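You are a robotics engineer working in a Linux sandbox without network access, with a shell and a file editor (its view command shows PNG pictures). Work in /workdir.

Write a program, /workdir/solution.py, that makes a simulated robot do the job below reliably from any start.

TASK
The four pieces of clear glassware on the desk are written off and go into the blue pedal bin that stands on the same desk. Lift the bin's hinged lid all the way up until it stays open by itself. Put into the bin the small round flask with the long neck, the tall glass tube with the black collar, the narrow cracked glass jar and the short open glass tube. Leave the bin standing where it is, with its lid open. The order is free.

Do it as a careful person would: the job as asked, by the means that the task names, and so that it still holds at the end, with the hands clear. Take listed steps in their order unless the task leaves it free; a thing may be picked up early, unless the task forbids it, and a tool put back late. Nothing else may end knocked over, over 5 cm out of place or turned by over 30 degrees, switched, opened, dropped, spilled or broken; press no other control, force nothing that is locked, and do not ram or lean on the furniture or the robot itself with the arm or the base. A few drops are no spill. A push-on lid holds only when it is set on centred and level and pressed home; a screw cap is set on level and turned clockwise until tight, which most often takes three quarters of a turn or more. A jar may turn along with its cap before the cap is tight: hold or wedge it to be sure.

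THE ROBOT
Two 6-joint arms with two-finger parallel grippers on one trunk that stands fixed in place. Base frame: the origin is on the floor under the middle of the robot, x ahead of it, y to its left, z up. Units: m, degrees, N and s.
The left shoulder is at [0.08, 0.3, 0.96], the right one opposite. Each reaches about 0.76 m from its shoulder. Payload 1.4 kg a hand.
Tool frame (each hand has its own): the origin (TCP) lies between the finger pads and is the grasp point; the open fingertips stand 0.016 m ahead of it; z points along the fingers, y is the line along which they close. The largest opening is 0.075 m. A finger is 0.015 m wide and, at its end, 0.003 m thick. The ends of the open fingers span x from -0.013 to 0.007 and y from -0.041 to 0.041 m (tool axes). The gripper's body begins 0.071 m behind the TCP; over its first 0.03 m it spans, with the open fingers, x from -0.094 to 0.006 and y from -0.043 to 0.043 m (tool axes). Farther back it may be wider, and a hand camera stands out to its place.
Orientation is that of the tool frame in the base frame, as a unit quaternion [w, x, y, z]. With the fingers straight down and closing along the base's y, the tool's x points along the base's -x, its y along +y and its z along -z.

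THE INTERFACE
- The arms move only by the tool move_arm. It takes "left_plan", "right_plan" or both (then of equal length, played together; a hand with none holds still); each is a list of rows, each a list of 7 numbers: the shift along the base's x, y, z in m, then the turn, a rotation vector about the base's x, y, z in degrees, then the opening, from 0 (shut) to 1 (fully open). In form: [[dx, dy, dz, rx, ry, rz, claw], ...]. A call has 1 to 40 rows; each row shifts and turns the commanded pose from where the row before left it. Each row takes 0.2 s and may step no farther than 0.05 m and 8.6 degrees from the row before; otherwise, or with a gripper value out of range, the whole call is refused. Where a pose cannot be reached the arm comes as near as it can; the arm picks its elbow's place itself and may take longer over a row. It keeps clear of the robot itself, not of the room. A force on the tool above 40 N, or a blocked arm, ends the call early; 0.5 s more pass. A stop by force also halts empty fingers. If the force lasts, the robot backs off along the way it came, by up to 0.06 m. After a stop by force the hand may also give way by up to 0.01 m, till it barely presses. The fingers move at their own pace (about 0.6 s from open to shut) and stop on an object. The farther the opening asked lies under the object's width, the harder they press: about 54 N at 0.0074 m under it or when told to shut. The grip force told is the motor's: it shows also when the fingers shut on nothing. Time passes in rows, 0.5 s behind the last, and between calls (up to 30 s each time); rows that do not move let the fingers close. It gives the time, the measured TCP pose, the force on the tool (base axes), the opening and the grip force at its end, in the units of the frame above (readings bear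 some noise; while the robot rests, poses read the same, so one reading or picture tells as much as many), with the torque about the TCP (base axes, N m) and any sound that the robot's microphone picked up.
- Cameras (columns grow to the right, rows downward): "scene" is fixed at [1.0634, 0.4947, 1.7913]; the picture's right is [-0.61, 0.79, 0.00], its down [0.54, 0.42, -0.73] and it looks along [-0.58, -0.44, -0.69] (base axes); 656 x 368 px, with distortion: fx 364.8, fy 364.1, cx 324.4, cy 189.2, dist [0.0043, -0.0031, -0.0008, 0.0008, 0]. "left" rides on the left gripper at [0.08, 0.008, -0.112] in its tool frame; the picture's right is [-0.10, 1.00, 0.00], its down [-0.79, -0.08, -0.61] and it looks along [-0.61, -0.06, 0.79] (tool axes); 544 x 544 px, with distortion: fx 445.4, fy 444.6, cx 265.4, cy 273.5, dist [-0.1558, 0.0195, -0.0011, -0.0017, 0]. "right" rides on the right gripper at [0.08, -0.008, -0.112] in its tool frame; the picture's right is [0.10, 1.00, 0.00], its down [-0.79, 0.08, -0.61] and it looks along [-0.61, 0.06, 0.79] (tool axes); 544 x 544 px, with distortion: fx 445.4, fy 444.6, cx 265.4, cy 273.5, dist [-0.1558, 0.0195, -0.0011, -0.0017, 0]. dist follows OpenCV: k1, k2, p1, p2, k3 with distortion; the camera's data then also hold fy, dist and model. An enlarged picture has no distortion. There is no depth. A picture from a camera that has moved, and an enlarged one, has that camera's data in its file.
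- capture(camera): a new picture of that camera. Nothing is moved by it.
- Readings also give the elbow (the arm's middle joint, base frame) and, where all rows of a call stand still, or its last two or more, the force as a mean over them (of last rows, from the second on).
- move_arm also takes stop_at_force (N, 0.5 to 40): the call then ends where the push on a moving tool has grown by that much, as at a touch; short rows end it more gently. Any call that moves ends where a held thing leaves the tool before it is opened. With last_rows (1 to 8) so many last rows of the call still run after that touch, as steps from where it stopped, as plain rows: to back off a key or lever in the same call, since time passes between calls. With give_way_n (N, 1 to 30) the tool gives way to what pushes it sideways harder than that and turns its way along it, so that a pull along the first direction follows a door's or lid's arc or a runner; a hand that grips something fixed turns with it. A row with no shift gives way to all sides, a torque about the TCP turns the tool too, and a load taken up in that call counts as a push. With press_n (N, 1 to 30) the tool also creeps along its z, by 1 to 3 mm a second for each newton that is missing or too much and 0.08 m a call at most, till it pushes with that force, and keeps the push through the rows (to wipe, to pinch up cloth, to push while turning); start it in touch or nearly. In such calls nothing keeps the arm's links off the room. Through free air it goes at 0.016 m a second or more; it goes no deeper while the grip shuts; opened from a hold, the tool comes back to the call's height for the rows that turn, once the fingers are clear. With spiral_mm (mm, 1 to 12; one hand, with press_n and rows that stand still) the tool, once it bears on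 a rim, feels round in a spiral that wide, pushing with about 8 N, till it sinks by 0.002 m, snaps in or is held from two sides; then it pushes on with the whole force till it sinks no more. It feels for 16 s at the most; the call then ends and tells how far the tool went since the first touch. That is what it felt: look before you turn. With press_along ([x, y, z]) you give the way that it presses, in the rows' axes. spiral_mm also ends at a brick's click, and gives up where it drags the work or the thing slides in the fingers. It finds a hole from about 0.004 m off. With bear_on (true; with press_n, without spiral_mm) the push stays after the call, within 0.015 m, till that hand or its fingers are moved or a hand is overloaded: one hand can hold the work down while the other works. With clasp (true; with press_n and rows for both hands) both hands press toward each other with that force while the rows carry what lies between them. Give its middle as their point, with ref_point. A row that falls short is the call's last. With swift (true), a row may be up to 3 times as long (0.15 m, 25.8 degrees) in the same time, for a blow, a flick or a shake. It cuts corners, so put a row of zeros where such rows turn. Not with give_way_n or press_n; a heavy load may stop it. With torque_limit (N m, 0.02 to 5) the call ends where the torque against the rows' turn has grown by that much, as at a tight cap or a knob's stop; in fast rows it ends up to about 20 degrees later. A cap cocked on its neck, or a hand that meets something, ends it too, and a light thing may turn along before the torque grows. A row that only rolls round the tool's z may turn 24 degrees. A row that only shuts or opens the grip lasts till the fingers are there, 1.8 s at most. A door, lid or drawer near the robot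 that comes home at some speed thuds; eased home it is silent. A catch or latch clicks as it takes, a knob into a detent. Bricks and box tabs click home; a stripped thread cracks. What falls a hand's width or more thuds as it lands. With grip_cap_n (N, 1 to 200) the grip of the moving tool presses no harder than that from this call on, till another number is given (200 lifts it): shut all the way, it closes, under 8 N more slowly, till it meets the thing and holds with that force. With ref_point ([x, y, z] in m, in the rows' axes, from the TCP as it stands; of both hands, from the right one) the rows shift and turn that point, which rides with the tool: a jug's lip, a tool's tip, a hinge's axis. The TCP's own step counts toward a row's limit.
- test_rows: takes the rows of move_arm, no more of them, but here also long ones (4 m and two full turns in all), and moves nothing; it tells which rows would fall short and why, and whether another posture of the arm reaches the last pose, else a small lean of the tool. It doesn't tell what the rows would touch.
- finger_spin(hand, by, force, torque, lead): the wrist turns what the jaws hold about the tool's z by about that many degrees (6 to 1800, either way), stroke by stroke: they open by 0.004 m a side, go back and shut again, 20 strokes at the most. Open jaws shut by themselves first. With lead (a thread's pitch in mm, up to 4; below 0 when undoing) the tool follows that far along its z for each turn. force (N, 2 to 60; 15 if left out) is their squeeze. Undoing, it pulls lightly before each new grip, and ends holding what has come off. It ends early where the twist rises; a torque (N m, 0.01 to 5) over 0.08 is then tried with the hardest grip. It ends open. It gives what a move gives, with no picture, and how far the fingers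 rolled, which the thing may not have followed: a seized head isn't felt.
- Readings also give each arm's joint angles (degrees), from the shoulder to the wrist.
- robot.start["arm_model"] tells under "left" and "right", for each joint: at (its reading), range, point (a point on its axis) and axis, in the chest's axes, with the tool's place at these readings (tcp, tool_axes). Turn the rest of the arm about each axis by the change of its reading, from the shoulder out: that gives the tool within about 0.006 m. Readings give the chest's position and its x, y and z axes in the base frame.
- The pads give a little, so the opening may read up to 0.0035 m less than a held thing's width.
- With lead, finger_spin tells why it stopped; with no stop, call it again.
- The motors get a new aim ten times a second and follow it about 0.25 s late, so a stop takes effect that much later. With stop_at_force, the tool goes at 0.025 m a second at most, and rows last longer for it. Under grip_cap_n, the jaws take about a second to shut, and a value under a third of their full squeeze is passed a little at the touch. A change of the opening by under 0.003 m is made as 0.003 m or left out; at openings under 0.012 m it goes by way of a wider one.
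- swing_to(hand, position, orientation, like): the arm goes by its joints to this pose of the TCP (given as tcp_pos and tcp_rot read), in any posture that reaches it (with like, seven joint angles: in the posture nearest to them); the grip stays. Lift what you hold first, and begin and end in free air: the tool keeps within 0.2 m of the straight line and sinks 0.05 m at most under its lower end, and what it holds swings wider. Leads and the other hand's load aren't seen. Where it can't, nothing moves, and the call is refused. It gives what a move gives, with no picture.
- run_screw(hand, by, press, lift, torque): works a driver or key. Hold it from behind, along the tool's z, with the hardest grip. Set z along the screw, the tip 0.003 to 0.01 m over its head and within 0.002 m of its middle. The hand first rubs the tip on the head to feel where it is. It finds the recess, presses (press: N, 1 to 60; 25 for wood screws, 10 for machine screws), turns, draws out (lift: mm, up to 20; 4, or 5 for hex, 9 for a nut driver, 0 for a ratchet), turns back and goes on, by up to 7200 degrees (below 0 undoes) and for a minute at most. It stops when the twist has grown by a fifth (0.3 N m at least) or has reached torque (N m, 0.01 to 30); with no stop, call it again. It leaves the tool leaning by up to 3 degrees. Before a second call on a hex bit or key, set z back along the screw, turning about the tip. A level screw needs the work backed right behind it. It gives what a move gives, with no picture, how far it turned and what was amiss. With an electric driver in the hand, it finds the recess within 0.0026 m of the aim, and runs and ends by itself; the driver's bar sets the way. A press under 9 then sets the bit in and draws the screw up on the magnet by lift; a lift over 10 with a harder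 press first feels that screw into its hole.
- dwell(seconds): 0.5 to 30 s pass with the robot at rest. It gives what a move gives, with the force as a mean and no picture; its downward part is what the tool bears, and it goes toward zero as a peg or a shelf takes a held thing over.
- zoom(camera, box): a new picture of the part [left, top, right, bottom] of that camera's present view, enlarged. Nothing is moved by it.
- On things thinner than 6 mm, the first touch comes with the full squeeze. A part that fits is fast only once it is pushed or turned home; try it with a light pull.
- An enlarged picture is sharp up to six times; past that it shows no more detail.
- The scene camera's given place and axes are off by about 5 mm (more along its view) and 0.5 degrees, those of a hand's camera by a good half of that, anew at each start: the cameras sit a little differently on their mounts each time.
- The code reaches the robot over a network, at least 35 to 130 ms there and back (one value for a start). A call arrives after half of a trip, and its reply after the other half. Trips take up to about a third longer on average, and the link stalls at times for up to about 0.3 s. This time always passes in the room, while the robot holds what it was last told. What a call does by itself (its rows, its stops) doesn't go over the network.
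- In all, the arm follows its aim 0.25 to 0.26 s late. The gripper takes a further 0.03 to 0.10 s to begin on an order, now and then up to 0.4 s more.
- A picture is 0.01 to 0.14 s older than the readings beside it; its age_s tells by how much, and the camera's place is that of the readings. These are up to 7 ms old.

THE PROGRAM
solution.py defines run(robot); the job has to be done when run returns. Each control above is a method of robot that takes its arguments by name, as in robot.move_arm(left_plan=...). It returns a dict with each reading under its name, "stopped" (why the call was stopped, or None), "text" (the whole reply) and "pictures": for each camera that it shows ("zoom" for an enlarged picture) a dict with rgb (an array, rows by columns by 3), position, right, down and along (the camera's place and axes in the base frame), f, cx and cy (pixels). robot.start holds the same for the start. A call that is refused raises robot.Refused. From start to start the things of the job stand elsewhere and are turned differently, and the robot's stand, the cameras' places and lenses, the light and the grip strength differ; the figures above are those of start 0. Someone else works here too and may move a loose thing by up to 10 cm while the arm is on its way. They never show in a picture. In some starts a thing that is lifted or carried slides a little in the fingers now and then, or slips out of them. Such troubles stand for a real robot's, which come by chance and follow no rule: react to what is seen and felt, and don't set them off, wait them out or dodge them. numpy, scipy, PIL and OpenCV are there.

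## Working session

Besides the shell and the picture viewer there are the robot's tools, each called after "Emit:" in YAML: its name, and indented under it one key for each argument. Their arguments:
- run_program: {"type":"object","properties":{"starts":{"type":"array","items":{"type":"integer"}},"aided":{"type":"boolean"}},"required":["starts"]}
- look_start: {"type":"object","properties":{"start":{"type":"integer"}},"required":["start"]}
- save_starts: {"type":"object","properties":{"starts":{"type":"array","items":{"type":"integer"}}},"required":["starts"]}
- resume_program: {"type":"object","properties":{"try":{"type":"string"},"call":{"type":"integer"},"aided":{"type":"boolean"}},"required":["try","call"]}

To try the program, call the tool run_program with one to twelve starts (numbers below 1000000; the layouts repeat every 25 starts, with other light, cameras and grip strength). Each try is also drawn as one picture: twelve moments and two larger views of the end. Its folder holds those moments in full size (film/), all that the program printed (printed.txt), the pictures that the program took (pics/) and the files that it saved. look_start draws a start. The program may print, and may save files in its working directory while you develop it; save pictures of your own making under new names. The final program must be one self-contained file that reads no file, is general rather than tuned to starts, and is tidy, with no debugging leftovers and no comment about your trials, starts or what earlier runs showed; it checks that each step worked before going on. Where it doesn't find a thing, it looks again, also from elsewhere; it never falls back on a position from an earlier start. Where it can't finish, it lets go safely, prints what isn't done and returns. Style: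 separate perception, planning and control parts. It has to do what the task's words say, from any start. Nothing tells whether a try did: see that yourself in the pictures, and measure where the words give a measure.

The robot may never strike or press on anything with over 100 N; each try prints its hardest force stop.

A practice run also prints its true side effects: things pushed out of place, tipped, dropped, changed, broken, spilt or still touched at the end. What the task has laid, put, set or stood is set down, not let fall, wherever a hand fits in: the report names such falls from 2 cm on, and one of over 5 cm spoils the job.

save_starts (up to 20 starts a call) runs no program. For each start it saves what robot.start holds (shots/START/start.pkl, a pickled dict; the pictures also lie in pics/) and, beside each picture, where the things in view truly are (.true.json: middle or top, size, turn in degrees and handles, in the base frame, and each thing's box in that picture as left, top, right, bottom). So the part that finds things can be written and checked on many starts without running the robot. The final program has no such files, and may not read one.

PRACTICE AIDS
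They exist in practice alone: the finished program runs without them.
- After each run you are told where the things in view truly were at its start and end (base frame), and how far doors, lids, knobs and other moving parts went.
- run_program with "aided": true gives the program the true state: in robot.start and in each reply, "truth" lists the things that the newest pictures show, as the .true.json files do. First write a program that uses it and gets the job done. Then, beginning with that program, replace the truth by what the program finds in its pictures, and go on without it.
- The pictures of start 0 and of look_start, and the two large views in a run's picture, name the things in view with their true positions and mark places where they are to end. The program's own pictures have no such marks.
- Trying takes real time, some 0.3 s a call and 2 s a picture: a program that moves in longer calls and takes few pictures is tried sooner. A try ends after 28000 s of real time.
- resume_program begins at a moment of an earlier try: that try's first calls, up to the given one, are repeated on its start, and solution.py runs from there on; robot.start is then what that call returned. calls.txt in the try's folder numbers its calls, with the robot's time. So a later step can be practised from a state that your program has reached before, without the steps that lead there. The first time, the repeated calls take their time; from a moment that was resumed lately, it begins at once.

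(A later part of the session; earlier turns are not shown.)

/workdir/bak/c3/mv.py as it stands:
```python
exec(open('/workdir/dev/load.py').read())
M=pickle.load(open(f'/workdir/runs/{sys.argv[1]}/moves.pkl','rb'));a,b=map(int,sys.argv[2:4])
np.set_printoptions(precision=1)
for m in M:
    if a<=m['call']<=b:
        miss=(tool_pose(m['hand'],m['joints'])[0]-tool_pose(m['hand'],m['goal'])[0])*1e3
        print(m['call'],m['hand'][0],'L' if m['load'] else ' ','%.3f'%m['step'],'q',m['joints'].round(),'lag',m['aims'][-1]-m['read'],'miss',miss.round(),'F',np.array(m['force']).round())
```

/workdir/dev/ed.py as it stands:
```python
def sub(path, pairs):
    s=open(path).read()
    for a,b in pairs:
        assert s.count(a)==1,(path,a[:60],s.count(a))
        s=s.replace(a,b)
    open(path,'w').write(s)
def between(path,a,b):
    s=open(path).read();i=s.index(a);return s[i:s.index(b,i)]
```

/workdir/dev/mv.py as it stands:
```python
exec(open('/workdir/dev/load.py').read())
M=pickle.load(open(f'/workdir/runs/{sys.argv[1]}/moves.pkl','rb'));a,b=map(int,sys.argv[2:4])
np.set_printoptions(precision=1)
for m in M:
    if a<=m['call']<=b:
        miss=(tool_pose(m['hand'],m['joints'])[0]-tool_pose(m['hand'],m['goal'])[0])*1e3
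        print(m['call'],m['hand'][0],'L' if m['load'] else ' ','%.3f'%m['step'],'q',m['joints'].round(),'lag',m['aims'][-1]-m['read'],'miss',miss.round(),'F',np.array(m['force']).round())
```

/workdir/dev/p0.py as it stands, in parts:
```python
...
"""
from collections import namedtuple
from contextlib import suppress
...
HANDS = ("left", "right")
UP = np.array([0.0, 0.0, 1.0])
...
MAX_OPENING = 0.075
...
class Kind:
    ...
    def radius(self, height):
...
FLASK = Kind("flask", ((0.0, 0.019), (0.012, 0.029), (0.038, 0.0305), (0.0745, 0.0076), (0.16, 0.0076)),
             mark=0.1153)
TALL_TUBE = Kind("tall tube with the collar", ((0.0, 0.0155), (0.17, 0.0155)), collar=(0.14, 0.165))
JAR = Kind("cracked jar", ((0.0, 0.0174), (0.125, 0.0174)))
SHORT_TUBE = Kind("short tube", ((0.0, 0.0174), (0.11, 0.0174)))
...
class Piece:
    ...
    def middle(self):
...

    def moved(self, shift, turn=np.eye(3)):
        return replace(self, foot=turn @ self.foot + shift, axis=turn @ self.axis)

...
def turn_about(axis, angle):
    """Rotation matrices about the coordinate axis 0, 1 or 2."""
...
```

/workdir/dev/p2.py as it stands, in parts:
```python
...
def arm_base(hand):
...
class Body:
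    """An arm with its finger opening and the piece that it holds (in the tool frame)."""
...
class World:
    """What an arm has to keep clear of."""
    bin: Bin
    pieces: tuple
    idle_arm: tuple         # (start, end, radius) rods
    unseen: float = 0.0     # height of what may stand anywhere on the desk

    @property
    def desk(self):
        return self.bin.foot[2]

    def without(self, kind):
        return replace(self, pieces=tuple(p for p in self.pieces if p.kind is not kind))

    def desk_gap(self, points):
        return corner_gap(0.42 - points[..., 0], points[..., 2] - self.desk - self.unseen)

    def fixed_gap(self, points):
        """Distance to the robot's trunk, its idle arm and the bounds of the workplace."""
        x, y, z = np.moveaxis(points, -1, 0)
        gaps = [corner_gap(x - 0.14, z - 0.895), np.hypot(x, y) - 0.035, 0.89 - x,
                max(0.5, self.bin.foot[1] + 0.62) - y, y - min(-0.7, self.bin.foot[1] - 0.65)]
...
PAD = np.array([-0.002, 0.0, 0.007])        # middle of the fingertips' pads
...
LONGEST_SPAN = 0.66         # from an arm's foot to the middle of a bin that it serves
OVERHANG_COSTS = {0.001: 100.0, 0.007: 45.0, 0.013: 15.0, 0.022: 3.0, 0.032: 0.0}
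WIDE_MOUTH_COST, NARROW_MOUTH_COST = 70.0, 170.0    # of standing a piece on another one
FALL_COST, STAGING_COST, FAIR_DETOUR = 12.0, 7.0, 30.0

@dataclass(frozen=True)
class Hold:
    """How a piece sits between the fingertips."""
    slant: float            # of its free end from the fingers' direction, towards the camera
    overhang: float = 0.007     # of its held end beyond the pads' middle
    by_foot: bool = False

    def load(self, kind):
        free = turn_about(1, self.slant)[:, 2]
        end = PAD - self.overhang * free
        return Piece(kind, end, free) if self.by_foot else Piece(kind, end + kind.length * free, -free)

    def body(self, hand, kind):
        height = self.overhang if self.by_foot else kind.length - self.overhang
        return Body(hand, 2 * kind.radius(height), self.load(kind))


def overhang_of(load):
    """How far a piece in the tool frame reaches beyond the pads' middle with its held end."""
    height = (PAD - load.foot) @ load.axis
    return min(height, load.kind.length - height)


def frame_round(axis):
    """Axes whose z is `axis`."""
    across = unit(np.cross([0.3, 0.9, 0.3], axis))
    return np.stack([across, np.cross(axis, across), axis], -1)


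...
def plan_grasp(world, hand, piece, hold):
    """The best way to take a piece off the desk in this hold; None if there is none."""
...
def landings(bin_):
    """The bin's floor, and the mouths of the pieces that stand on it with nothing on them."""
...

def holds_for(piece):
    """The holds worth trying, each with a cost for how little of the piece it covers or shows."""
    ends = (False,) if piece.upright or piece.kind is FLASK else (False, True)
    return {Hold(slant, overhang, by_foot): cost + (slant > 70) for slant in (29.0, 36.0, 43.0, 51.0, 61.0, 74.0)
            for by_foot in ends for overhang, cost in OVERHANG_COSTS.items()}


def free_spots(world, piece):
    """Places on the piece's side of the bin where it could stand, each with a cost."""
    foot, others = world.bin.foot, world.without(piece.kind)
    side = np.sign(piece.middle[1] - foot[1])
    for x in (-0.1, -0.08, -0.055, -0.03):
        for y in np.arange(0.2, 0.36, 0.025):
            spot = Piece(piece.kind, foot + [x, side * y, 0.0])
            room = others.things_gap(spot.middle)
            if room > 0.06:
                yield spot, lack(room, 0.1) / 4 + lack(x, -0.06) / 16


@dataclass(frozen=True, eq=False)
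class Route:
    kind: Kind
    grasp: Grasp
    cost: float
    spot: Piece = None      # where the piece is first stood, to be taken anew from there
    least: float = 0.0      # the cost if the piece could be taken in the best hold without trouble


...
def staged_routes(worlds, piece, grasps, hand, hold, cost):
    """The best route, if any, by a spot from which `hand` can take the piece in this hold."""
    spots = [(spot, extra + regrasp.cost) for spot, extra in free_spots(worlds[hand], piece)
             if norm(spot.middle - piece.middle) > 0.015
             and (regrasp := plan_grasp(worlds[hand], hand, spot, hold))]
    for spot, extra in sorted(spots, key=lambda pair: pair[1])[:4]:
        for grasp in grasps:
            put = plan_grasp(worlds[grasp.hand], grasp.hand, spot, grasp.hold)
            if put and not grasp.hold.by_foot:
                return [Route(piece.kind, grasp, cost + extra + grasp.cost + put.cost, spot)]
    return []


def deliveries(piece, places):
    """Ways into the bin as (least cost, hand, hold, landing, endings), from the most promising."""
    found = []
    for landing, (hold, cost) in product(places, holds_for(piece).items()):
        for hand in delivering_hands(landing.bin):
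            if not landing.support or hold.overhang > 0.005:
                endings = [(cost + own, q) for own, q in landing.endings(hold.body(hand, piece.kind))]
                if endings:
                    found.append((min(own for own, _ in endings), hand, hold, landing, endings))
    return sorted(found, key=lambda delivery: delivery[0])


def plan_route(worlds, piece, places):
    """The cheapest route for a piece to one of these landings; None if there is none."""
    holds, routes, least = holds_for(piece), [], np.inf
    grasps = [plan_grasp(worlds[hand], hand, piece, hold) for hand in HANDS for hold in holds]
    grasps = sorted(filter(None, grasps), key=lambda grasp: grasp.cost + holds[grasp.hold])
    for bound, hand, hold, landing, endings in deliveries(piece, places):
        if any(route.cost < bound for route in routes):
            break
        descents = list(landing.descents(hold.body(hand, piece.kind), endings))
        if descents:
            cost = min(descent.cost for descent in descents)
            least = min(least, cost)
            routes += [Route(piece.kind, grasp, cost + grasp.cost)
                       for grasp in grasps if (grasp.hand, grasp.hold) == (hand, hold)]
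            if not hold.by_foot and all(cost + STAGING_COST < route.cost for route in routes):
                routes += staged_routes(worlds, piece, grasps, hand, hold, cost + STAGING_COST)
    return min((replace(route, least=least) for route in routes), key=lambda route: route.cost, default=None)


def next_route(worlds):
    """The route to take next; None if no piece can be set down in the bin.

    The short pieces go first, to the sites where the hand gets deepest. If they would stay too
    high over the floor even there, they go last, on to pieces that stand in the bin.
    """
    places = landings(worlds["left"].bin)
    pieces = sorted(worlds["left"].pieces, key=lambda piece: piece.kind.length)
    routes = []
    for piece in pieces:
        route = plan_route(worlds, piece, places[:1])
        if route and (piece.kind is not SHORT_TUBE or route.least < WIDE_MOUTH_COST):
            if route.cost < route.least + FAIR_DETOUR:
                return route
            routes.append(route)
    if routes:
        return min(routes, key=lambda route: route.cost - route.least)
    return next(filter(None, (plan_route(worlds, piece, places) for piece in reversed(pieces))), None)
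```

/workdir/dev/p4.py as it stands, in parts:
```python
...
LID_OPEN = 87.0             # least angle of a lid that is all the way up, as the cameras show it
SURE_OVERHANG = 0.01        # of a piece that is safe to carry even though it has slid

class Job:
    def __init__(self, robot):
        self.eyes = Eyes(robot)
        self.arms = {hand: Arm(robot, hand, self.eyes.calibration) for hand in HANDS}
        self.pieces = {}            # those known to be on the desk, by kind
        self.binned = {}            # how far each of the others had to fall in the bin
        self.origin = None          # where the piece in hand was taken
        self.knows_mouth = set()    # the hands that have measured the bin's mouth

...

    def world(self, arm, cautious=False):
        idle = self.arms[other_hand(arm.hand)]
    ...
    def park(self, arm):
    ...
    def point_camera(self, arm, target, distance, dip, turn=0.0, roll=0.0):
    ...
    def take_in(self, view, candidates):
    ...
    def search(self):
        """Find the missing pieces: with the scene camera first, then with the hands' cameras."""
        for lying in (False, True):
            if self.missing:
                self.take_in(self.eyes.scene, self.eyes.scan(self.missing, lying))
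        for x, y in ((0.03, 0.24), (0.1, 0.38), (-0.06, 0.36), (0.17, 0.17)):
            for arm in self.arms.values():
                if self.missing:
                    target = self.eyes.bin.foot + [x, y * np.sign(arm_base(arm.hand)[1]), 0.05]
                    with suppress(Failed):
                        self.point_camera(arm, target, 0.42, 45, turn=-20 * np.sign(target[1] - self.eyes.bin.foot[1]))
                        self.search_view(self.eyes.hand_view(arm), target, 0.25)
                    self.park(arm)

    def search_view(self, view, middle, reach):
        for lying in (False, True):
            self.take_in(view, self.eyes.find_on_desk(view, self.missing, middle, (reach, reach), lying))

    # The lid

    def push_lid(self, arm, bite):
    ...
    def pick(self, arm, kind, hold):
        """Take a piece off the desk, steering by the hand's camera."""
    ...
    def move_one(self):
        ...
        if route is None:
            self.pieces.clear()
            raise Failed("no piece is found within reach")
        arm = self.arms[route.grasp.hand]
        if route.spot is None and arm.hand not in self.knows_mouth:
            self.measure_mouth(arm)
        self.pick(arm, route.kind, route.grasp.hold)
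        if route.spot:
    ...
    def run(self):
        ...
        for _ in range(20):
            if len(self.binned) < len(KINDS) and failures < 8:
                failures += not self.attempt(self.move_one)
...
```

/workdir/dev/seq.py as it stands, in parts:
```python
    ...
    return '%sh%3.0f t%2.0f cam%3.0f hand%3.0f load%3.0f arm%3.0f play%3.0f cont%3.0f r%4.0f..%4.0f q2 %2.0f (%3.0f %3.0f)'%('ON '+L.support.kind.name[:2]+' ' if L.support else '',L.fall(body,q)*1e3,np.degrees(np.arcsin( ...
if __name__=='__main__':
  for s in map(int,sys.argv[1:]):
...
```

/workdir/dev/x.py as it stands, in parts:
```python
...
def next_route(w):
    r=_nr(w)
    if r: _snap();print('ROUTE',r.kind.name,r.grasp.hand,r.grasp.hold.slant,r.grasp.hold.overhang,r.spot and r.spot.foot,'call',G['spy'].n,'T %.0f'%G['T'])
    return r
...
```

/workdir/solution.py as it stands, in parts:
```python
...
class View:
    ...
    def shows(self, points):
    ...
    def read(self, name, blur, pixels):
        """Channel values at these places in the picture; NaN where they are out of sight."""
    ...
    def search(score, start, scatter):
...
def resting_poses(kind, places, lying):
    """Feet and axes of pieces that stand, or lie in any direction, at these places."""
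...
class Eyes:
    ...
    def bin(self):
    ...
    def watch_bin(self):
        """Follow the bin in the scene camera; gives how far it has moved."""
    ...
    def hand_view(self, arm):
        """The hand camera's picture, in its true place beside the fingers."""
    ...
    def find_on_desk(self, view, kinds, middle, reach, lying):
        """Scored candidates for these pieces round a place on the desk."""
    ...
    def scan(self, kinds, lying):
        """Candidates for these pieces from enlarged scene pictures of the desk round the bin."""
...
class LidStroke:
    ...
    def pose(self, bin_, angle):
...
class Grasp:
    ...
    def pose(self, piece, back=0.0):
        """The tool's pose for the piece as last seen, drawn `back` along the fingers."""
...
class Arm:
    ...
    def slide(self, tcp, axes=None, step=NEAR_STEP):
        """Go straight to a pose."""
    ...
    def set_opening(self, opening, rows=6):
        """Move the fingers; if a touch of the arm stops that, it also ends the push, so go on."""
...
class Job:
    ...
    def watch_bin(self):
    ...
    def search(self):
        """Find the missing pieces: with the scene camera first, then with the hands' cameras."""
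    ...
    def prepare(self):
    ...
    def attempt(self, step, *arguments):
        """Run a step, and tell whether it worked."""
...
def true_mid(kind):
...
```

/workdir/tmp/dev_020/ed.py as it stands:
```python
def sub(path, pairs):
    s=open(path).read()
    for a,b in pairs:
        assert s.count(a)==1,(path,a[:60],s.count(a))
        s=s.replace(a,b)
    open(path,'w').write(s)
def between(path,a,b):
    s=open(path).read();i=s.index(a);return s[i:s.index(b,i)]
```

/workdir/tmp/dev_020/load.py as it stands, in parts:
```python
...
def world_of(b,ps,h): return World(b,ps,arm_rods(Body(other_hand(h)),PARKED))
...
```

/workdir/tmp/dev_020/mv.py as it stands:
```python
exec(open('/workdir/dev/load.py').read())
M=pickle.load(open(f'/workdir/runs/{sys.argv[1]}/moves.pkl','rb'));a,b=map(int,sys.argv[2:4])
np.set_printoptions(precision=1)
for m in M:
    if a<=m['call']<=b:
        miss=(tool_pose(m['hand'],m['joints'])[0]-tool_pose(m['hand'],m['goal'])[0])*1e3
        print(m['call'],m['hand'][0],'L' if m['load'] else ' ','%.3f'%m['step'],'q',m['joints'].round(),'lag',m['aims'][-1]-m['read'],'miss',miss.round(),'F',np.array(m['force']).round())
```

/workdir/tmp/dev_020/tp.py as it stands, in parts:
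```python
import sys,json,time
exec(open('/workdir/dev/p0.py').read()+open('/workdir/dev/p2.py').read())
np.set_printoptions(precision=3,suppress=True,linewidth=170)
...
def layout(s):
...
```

```bash
cd /workdir && cat > dev/e.py <<'E'
from ed import *
sub('dev/p0.py',[("from collections import namedtuple","from collections import Counter, namedtuple"),
("""    def moved(self, shift, turn=np.eye(3)):
""","""    @property
    def guises(self):
        \"\"\"The piece, and its reverse if its two ends look alike.\"\"\"
        return (self,) if self.kind.collar or self.kind.mark else (self, Piece(self.kind, self.mouth, -self.axis))

    def moved(self, shift, turn=np.eye(3)):
""")])
sub('dev/p2.py',[
(between('dev/p2.py','@dataclass(frozen=True)\nclass Hold:','def frame_round'),'''@dataclass(frozen=True)
class Hold:
    """How a piece sits between the fingertips."""
    slant: float            # of its foot from the fingers' direction, towards the camera
    overhang: float         # of its mouth beyond the pads' middle

    def load(self, kind):
        down = turn_about(1, self.slant)[:, 2]
        return Piece(kind, PAD + (kind.length - self.overhang) * down, -down)

    def body(self, hand, kind):
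        return Body(hand, 2 * kind.radius(kind.length - self.overhang), self.load(kind))


# The holds worth trying, each with a cost for how little of the piece it covers or shows.
HOLDS = {Hold(slant, overhang): cost + (slant > 70) for slant in (29.0, 36.0, 43.0, 51.0, 61.0, 74.0)
         for overhang, cost in ((0.001, 100.0), (0.007, 45.0), (0.013, 15.0), (0.022, 3.0), (0.032, 0.0))}
RAISING_HOLDS = [Hold(slant, 0.035) for slant in (-68.0, -60.0, -52.0, -45.0, -35.0, 45.0, 60.0, 75.0)]


def overhang_of(load):
    """How far a piece in the tool frame reaches beyond the pads' middle."""
    return (load.mouth - PAD) @ load.axis


'''),
("OVERHANG_COSTS = {0.001: 100.0, 0.007: 45.0, 0.013: 15.0, 0.022: 3.0, 0.032: 0.0}\n",""),
(between('dev/p2.py','def holds_for','def free_spots'),''),
("""class Route:
    kind: Kind
""","""class Route:
    piece: Piece
"""),
("""            if put and not grasp.hold.by_foot:
                return [Route(piece.kind, grasp,""","""            if put:
                return [Route(piece, grasp,"""),
("product(places, holds_for(piece).items())","product(places, HOLDS.items())"),
("""    holds, routes, least = holds_for(piece), [], np.inf
    grasps = [plan_grasp(worlds[hand], hand, piece, hold) for hand in HANDS for hold in holds]
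    grasps = sorted(filter(None, grasps), key=lambda grasp: grasp.cost + holds[grasp.hold])
    for bound, hand, hold, landing, endings in deliveries(piece, places):
""","""    routes, least = [], np.inf
    grasps = [plan_grasp(worlds[hand], hand, piece, hold) for hand in HANDS for hold in HOLDS]
    grasps = sorted(filter(None, grasps), key=lambda grasp: grasp.cost + HOLDS[grasp.hold])
    for bound, hand, hold, landing, endings in deliveries(piece, places) if grasps else ():
"""),
("routes += [Route(piece.kind, grasp, cost + grasp.cost)","routes += [Route(piece, grasp, cost + grasp.cost)"),
("if not hold.by_foot and all(","if all("),
("def next_route(worlds):",'''def raising_route(worlds, piece):
    """The cheapest route that stands a lying piece up on the desk; None if there is none."""
    routes = []
    for hand, guise, hold in product(HANDS, piece.guises, RAISING_HOLDS):
        grasp = plan_grasp(worlds[hand], hand, guise, hold)
        for spot, extra in free_spots(worlds[hand], piece) if grasp else ():
            put = plan_grasp(worlds[hand], hand, spot, hold)
            if put:
                routes.append(Route(guise, grasp, grasp.cost + put.cost + extra, spot))
    return min(routes, key=lambda route: route.cost, default=None)


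def next_route(worlds):'''),
("""    The short pieces go first, to the sites where the hand gets deepest. If they would stay too
    high over the floor even there, they go last, on to pieces that stand in the bin.
    \"\"\"
    places = landings(worlds["left"].bin)
    pieces = sorted(worlds["left"].pieces, key=lambda piece: piece.kind.length)
    routes = []
""","""    A lying piece is first stood up. The short pieces go in first, to the sites where the hand gets
    deepest. If they would stay too high over the floor even there, they go last, on to pieces
    that stand in the bin.
    \"\"\"
    places, routes = landings(worlds["left"].bin), []
    for piece in worlds["left"].pieces:
        if not piece.upright and (route := raising_route(worlds, piece)):
            return route
    pieces = sorted((piece for piece in worlds["left"].pieces if piece.upright), key=lambda piece: piece.kind.length)
"""),
])
sub('dev/p4.py',[
("""        self.origin = None          # where""","""        self.sought = Counter()     # how often each has been looked for in vain
        self.dead_ends = 0          # how often no piece had a route
        self.origin = None          # where"""),
("""    def world(self, arm, cautious=False):""",'''    @property
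    def wanted(self):
        """The missing pieces that are still worth looking for."""
        return [kind for kind in self.missing if self.sought[kind] < SEARCHES]

    def world(self, arm, cautious=False):'''),
("SURE_OVERHANG = 0.01 ","SEARCHES = 3                # for one piece, before it is given up\nSURE_OVERHANG = 0.01 "),
(between('dev/p4.py','        for lying in (False, True):\n            if self.missing:','    # The lid'),'''        for lying in (False, True):
            if self.wanted:
                self.take_in(self.eyes.scene, self.eyes.scan(self.wanted, lying))
        for (x, y), arm in product(SEARCH_PLACES, self.arms.values()):
            if self.wanted:
                side = np.sign(arm_base(arm.hand)[1])
                target = self.eyes.bin.foot + [x, side * y, 0.05]
                with suppress(Failed):
                    self.point_camera(arm, target, 0.42, 45, turn=-20 * side)
                    self.search_view(self.eyes.hand_view(arm), target, 0.25)
                self.park(arm)
        self.sought.update(self.missing)

    def search_view(self, view, middle, reach):
        for lying in (False, True):
            self.take_in(view, self.eyes.find_on_desk(view, self.wanted, middle, (reach, reach), lying))

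'''),
("SEARCHES = 3 ","SEARCH_PLACES = (0.03, 0.24), (0.1, 0.38), (-0.06, 0.36), (0.17, 0.17)      # ahead of and beside the bin\nSEARCHES = 3 "),
("""            self.pieces.clear()
            raise""","""            self.pieces.clear()
            self.dead_ends += 1
            raise"""),
("""        arm = self.arms[route.grasp.hand]
""","""        arm, kind = self.arms[route.grasp.hand], route.piece.kind
        self.pieces[kind] = route.piece
"""),
("self.pick(arm, route.kind, route.grasp.hold)","self.pick(arm, kind, route.grasp.hold)"),
("and failures < 8:","and failures < 8 and self.dead_ends < 3:"),
])
sub('dev/x.py',[("r.kind.name,r.grasp.hand","r.piece.kind.name,r.grasp.hand")])
s=open('dev/seq.py').read().replace('r.kind','r.piece.kind');open('dev/seq.py','w').write(s)
E
PYTHONPATH=dev python3 dev/e.py; ./mk x; grep -n "by_foot\|holds_for" solution.py
cat > dev/t.py <<'E'
exec(open('/workdir/dev/seq.py').read().split("if __name__")[0])
b,ps=layout(4);b=replace(b,lid=94)
def lying(kind,x,y,a):
    f,ax=resting_poses(kind,np.array([[x,y,.73]]),True);k=a//10;return Piece(kind,f[k],ax[k])
for kind,x,y in((SHORT_TUBE,.571,.296),(TALL_TUBE,.629,-.243),(JAR,.7,.3),(FLASK,.55,-.2)):
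  o=[];t0=time.time()
  for a in range(0,360,30):
    p=lying(kind,x,y,a);W={h:world_of(b,(p,),h) for h in HANDS};r=raising_route(W,p)
    o.append('%s%d/%.0f'%(r.grasp.hand[0],r.grasp.hold.slant,r.cost) if r else '-')
  print(kind.name[:2],*o,'%.0fs'%(time.time()-t0))
E
OPENBLAS_NUM_THREADS=1 python3 dev/t.py
```

```text
2365 solution.py
sh l-45/5 l-45/5 l-60/10 l75/6 l-52/6 l-45/5 l-45/5 l-45/5 l-60/10 l75/6 l-52/6 l-45/5 4s
ta - - - - r-60/11 r-52/7 r-45/6 r-45/6 r-45/7 r-68/13 - - 1s
cr l-45/5 l-52/6 - - l-45/10 l-45/5 l-45/5 l-52/6 - - l-45/10 l-45/5 2s
fl - - - - - r-35/7 r-45/6 r-35/6 r-60/8 r75/6 - - 1s
```

```bash
cd /workdir && cat > dev/e.py <<'E'
from ed import *
sub('dev/p0.py',[("        return (self,) if self.kind.collar or self.kind.mark else (self, Piece(self.kind, self.mouth, -self.axis))","        return (self, Piece(self.kind, self.mouth, -self.axis)) if self.kind in (JAR, SHORT_TUBE) else (self,)")])
E
PYTHONPATH=dev python3 dev/e.py
cat > dev/lay.py <<'E'

def _run(s):
    s.prepare()
    for k in (SHORT_TUBE, max((FLASK,TALL_TUBE),key=lambda k:s.pieces[k].foot[0]+.03*(k is FLASK))):
        p=s.pieces[k];arm=s.arms['left' if k is SHORT_TUBE else 'right']
        g=min(filter(None,(plan_grasp(s.world(arm),arm.hand,p,h) for h in HOLDS if h.overhang>.03)),key=lambda g:g.cost)
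        s.pick(arm,k,g.hold)
        tcp,R=arm.pose;T=Rotation.from_rotvec(np.radians({FLASK:34,TALL_TUBE:16,SHORT_TUBE:23}[k])*np.array([0,-1,0])).as_matrix()
        foot=arm.load.moved(tcp,R).foot
        arm.slide(foot+T@(tcp-foot)+[.01,0,-.022],T@R);arm.load=None
        arm.set_opening(MAX_OPENING);arm.slide(arm.pose[0]+.05*UP);arm.trail=[];print('LAID',k.name,'call',G['spy'].n)
        s.park(arm);s.watch_bin();s.sought[k]=2;s.search()
        for _ in range(2):
          if k in s.pieces and not s.pieces[k].upright:
            p=s.pieces[k];print('LIES',p.middle,p.axis,true_mid(k))
            r=raising_route({h:s.world(a) for h,a in s.arms.items()},p)
            if not r: print('no route');break
            print('RAISE',r.grasp.hand,r.grasp.hold,r.spot.foot,'call',G['spy'].n);arm=s.arms[r.grasp.hand];s.pieces[k]=r.piece
            s.attempt(s.pick,arm,k,r.grasp.hold) and s.attempt(s.stand,arm,r.spot)
            s.attempt(s.park,arm)
Job.run=_run
E
./mk x; cat dev/lay.py >> solution.py; python3 - <<'E'
exec(open('/workdir/dev/load.py').read())
for s in range(25):
    b,ps=layout(s);d={p.kind:p.foot for p in ps}
    if FLASK in d and SHORT_TUBE in d and TALL_TUBE in d: print(s,d[FLASK][:2],d[TALL_TUBE][:2],d[SHORT_TUBE][:2])
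E
```

```text
2365 solution.py
0 [ 0.656 -0.065] [ 0.724 -0.162] [0.539 0.448]
1 [ 0.498 -0.259] [ 0.489 -0.104] [0.625 0.465]
2 [ 0.614 -0.531] [ 0.539 -0.567] [ 0.677 -0.059]
3 [ 0.503 -0.203] [ 0.571 -0.352] [0.74  0.316]
4 [ 0.518 -0.141] [ 0.529 -0.306] [0.63  0.284]
5 [ 0.552 -0.22 ] [ 0.737 -0.246] [0.664 0.366]
6 [ 0.487 -0.238] [ 0.647 -0.192] [0.672 0.342]
7 [ 0.472 -0.244] [ 0.689 -0.308] [0.575 0.324]
8 [ 0.503 -0.403] [ 0.556 -0.531] [0.721 0.113]
9 [ 0.49  -0.146] [ 0.656 -0.028] [0.611 0.499]
10 [ 0.539 -0.282] [ 0.715 -0.275] [0.702 0.293]
11 [ 0.56  -0.519] [ 0.644 -0.481] [0.578 0.214]
12 [ 0.482 -0.317] [ 0.707 -0.242] [0.692 0.383]
13 [ 0.53  -0.237] [ 0.713 -0.336] [0.696 0.358]
14 [ 0.503 -0.253] [ 0.515 -0.136] [0.654 0.284]
15 [ 0.648 -0.174] [ 0.714 -0.279] [0.582 0.254]
16 [ 0.527 -0.27 ] [ 0.584 -0.4  ] [0.714 0.24 ]
17 [ 0.531 -0.27 ] [ 0.716 -0.211] [0.551 0.253]
18 [ 0.48  -0.301] [ 0.484 -0.198] [0.582 0.366]
19 [ 0.536 -0.285] [ 0.661 -0.375] [0.729 0.287]
20 [ 0.535 -0.186] [ 0.695 -0.255] [0.672 0.375]
21 [ 0.492 -0.197] [ 0.675 -0.258] [0.616 0.285]
22 [ 0.504 -0.132] [ 0.626 -0.295] [0.589 0.246]
23 [ 0.48  -0.147] [ 0.666 -0.294] [0.618 0.405]
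24 [ 0.549 -0.315] [ 0.573 -0.395] [0.468 0.221]
```

Emit:
run_program:
  starts: [27,55]
  aided: true

```text
start 27: the program ran to its end; ended at 195 s after 112 calls; force stops 0; side effects: volumetric flask x1 was dropped, not set down; glass bin lid was not taken as far as it goes; volumetric flask was let fall 8 cm into its place; picture: runs/042_start27/film.png
truly, at the start (base frame, m): broken glass bin lid middle [0.59, -0.251, 1.093], turned to -0.0 degrees (shut 0.0, open 94.0); cracked jar middle [0.55, 0.089, 0.792], turned 123.0 degrees; broken glass bin middle [0.59, -0.25, 0.902], turned 0.0 degrees; volumetric flask middle [0.614, -0.531, 0.81], turned 114.0 degrees; corrosion tube middle [0.677, -0.059, 0.785], turned -84.0 degrees; viscometer tube middle [0.539, -0.567, 0.815], turned 90.0 degrees; broken glass bin pedal middle [0.59, -0.4, 0.769], turned to -0.0 degrees (shut 0.0, open 6.0)
truly, at the end (base frame, m): broken glass bin lid middle [0.59, -0.251, 1.093], turned to -0.0 degrees (shut 0.0, open 94.0); cracked jar middle [0.55, 0.089, 0.792], turned 123.0 degrees; broken glass bin middle [0.59, -0.25, 0.902], turned 0.0 degrees; volumetric flask middle [0.484, -0.455, 0.746], turned 58.0 degrees; corrosion tube middle [0.516, -0.049, 0.785], turned 68.0 degrees; viscometer tube middle [0.585, -0.718, 0.745], turned -33.0 degrees; broken glass bin pedal middle [0.59, -0.4, 0.769], turned to -0.0 degrees (shut 0.0, open 6.0)
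truly, parts that move: broken glass bin lid turns from 0 (shut) to 94 (open) degrees: -0 at the start, -0 to -0 on the way, -0 at the end; broken glass bin pedal turns from 0 (shut) to 6 (open) degrees: -0 at the start, -0 to -0 on the way, -0 at the end
ed [12, -6, 3] tilt 5.6 err [70, -128, -46]
   fit#13 short sc 1.05 moved [0, -4, 0] tilt 0.6 err [-1, 3, 3]
   fit#14 short sc 1.15 moved [-1, 0, 0] tilt 0.2 err [-2, 4, 3]
      slide err [-1, -2, -1]
   fit#15 short sc 1.20 moved [0, -1, 0] tilt 0.4 err [-2, 3, 3]
      slide err [0, -1, 0]
   fit#16 short sc 1.26 moved [0, 0, 0] tilt 0.3 err [-2, 3, 3]
   shut 0.0329 28.3
      slide err [0, 0, -2]
   fit#17 short sc 1.25 moved [-2, -1, 0] tilt 0.3 err [-3, 4, 4]
   load open 32.9 over 37 slant -45
   fit#18 short sc 1.27 moved [-1, 0, 0] tilt 0.3 err [-3, 6, 4]
   load open 32.9 over 37 slant -45
   LOW short h 1 plan 4 miss [1, 2, 6] F [-3.0, -4.8, 2.5] err [-4, 6, 3] tilt 1 call 67
      slide err [-1, -1, -4]
   fit#19 flask sc 1.07 moved [5, -1, 0] tilt 0.6 err [5, 4, 1]
   fit#20 flask sc 0.92 moved [-1, -2, 0] tilt 0.6 err [5, 1, 1]
      slide err [0, 0, -2]
   fit#21 flask sc 0.99 moved [0, 3, 0] tilt 0.3 err [6, 4, 2]
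      slide err [-1, 0, -1]
   fit#22 flask sc 0.90 moved [1, 0, -1] tilt 0.5 err [7, 4, 1]
   shut 0.0148 25.9
      slide err [-1, 1, -6]
   fit#23 flask sc 0.91 moved [-1, -1, 0] tilt 0.4 err [9, 5, 2]
   load open 14.8 over 32 slant 42
      slide err [18, -14, 53]
      slide err [0, 0, -3]
LAID flask call 87
   found [] missing ['fl']
   found [('fl', 0.92), ('fl', 0.04), ('fl', -0.01), ('fl', -0.07), ('fl', -0.12), ('fl', -0.18)] missing []
LIES [ 0.525 -0.526  0.754] [-0.986  0.044 -0.16 ] [ 0.523 -0.533  0.749]
RAISE right Hold(slant=-35.0, overhang=0.035) [ 0.491 -0.446  0.731] call 97
   fit#24 flask sc 1.11 moved [0, -8, -3] tilt 0.5 err [2, 0, 1]
   fit#25 flask sc 0.80 moved [-3, 1, -2] tilt 0.5 err [-1, 1, 0]
      slide err [0, 0, 0]
   fit#26 flask sc 0.73 moved [0, 2, 0] tilt 0.3 err [-1, 3, 0]
      slide err [1, -2, 1]
   fit#27 flask sc 0.76 moved [3, 0, 0] tilt 0.4 err [2, 3, 1]
   shut 0.0154 25.7
      slide err [1, 0, -2]
   fit#28 flask sc 0.82 moved [-2, -1, 3] tilt 3.4 err [1, 1, 1]
   fit#29 flask sc 0.79 moved [-12, 0, 1] tilt 3.3 err [3, 2, 1]
   fit#30 flask sc 0.45 moved [-1, 0, 2] tilt 2.8 err [26, 2, 5]
   fit#31 flask sc 0.45 moved [4, -1, 2] tilt 0.9 err [43, 1, 9]
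   fit#32 flask sc 0.83 moved [6, -1, 5] tilt 3.3 err [-2, 1, 1]
   load open 15.4 over 35 slant -32
   STOP stopped in row 8 (right hand): the held thing left the tool; the commanded pose is now the call 110
Trouble: the flask has slipped out
calls 112 {'move_arm': 280, 'capture': 26, 'zoom': 31, 'swing_to': 3} T 195 cpu 53 t 391

start 55: the program ran to its end; ended at 233 s after 142 calls; force stops 0; side effects: glass bin lid was not taken as far as it goes; picture: runs/042_start55/film.png
truly, at the start (base frame, m): broken glass bin lid middle [0.59, 0.049, 1.093], turned to -0.0 degrees (shut 0.0, open 94.0); cracked jar middle [0.482, 0.331, 0.792], turned 87.0 degrees; broken glass bin middle [0.59, 0.05, 0.902], turned 0.0 degrees; volumetric flask middle [0.552, -0.22, 0.81], turned -127.0 degrees; corrosion tube middle [0.664, 0.366, 0.785], turned -170.0 degrees; viscometer tube middle [0.737, -0.246, 0.815], turned -109.0 degrees
truly, at the end (base frame, m): broken glass bin lid middle [0.59, 0.049, 1.093], turned to -0.0 degrees (shut 0.0, open 94.0); cracked jar middle [0.482, 0.331, 0.792], turned 87.0 degrees; broken glass bin middle [0.59, 0.05, 0.902], turned 0.0 degrees; volumetric flask middle [0.533, -0.214, 0.81], turned -121.0 degrees; corrosion tube middle [0.571, 0.372, 0.785], turned -51.0 degrees; viscometer tube middle [0.491, -0.301, 0.815], turned -83.0 degrees; broken glass bin pedal middle [0.59, -0.1, 0.769], turned to -0.0 degrees (shut 0.0, open 6.0)
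truly, parts that move: broken glass bin lid turns from 0 (shut) to 94 (open) degrees: -0 at the start, -0 to -0 on the way, -0 at the end; broken glass bin pedal turns from 0 (shut) to 6 (open) degrees: -0 at the start, -0 to -0 on the way, -0 at the end
#13 short sc 1.16 moved [-11, 2, 1] tilt 1.5 err [-8, 9, -1]
   fit#14 short sc 1.12 moved [0, 1, 0] tilt 0.5 err [-9, 9, -1]
      slide err [-3, -1, 2]
   fit#15 short sc 1.08 moved [1, -3, -1] tilt 0.4 err [-8, 6, -1]
      slide err [1, 0, 3]
   fit#16 short sc 1.10 moved [-2, 1, 1] tilt 0.7 err [-10, 7, 0]
      slide err [0, 1, 2]
   fit#17 short sc 1.08 moved [-1, 3, 0] tilt 0.3 err [-11, 10, 0]
   shut 0.035 26.6
      slide err [-1, -1, -2]
   fit#18 short sc 1.11 moved [2, 0, -1] tilt 1.4 err [-10, 8, 1]
   load open 35.0 over 34 slant -69
   fit#19 short sc 0.98 moved [1, -1, -2] tilt 0.1 err [-8, 9, -1]
   load open 35.0 over 32 slant -69
   LOW short h -1 plan 4 miss [2, 1, 5] F [2.5, 2.8, 0.8] err [-8, 9, -1] tilt 1 call 84
      slide err [0, -1, -2]
   fit#20 tall  sc 1.30 moved [-4, 0, -2] tilt 0.5 err [5, 10, -2]
   fit#21 tall  sc 1.52 moved [2, -3, 0] tilt 0.4 err [7, 6, -2]
      slide err [-1, 1, 0]
   fit#22 tall  sc 1.41 moved [-3, 1, 1] tilt 0.4 err [5, 7, -1]
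      slide err [0, -1, 1]
   fit#23 tall  sc 1.33 moved [2, 2, 0] tilt 0.4 err [7, 9, -1]
      slide err [0, -1, 0]
   fit#24 tall  sc 1.31 moved [0, -1, 0] tilt 0.2 err [7, 9, -1]
   shut 0.0304 26.2
      slide err [-2, 0, -7]
   fit#25 tall  sc 1.34 moved [0, 0, 1] tilt 1.2 err [9, 9, 1]
   load open 30.4 over 33 slant 60
      slide err [1, 0, 0]
      slide err [-1, 1, -4]
LAID tall tube with the collar call 106
   found [('ta', 0.37), ('ta', 0.16), ('ta', 0.11)] missing ['ta']
   found [('ta', 0.85), ('ta', 0.57), ('ta', 0.31), ('ta', 0.06), ('ta', 0.05), ('ta', -0.1)] missing []
LIES [ 0.655 -0.383  0.745] [-0.998  0.056 -0.02 ] [ 0.653 -0.395  0.745]
RAISE right Hold(slant=-45.0, overhang=0.035) [ 0.491 -0.295  0.73 ] call 116
   fit#26 tall  sc 1.16 moved [3, -10, 1] tilt 2.0 err [5, 4, -2]
   fit#27 tall  sc 1.21 moved [2, 0, 0] tilt 0.6 err [7, 4, -1]
      slide err [-1, -1, 1]
   fit#28 tall  sc 1.11 moved [1, 3, 0] tilt 0.2 err [7, 7, -1]
      slide err [0, -1, 2]
   fit#29 tall  sc 0.99 moved [1, 0, 0] tilt 0.1 err [9, 6, -1]
   shut 0.0293 26.2
      slide err [-3, 1, -5]
   fit#30 tall  sc 0.85 moved [-4, -1, -1] tilt 1.2 err [9, 7, 0]
   load open 29.3 over 38 slant -44
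   fit#31 tall  sc 1.22 moved [-1, 1, 2] tilt 0.3 err [4, 4, 3]
   load open 29.3 over 40 slant -44
   LOW tall  h 2 plan 4 miss [2, -2, 5] F [-3.2, 2.3, 1.8] err [5, 3, 2] tilt 1 call 137
      slide err [1, 2, -1]
calls 142 {'move_arm': 300, 'capture': 34, 'zoom': 39} T 233 cpu 68 t 438
```

```bash
cd /workdir; python3 dev/mv.py 042_start27 100 112; tail -8 runs/042_start27/calls.txt; ls runs/042_start27/film runs/042_start27/pics | tail -22 | tr '\n' ' '
```

```text
101 r   0.044 q [-45.  39. 137. -52. -37. -22.] lag [ 0.2  0.9  0.7 -1.3 -0.3  0.2] miss [-1. -4.  1.] F [-0.  1.  4.]
103 r   0.018 q [-41.  45. 132. -54. -35. -19.] lag [ 0.2  0.9 -0.  -1.3  0.3  0.3] miss [0. 0. 0.] F [-3.  1.  3.]
105 r   0.009 q [-39.  49. 127. -55. -34. -18.] lag [ 0.3  0.8  0.1 -0.9  0.3  0.5] miss [ 1. -2.  1.] F [-4.  1.  3.]
108 r L 0.018 q [-39.  42. 128. -48. -33. -18.] lag [ 0.1 -1.1  0.4 -0.8  0.1  0.2] miss [ 1.  0. -2.] F [ 3. -3. -5.]
112 r   0.044 q [  0. -28. 118.  55.   0.   0.] lag [-0.1 -0.4 -0.4  0.1  0.1 -0.6] miss [-1.  1.  0.] F [-0. -0. -2.]
105 179.1 s move_arm
106 179.2 s capture
107 183.7 s move_arm
108 185.3 s move_arm
109 185.4 s capture
110 190.2 s move_arm
111 190.9 s swing_to
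112 194.8 s move_arm
112_zoom.json 112_zoom.png 113_zoom.json 113_zoom.png 114_zoom.json 114_zoom.png 115_zoom.json 115_zoom.png 116_zoom.json 116_zoom.png 117_zoom.json 117_zoom.png 121_right.json 121_right.png 123_right.json 123_right.png 126_right.json 126_right.png 128_right.json 128_right.png 131_right.json 131_right.png 
```

View /workdir/runs/042_start27/film.png

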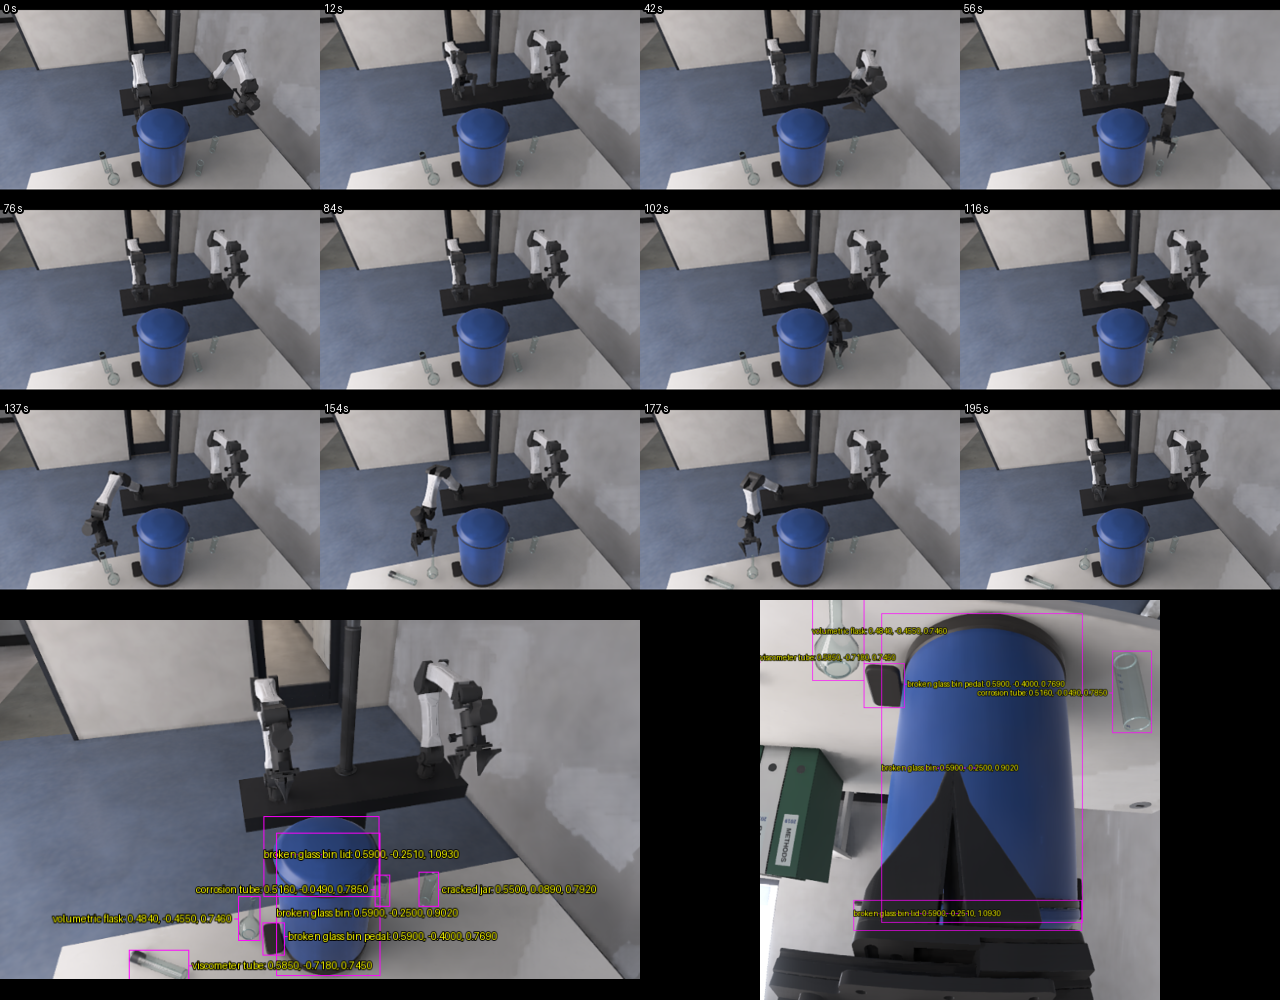

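```bash
cd /workdir && ./mk x && cp -r dev bak/c4
```

```text
2365 solution.py
```

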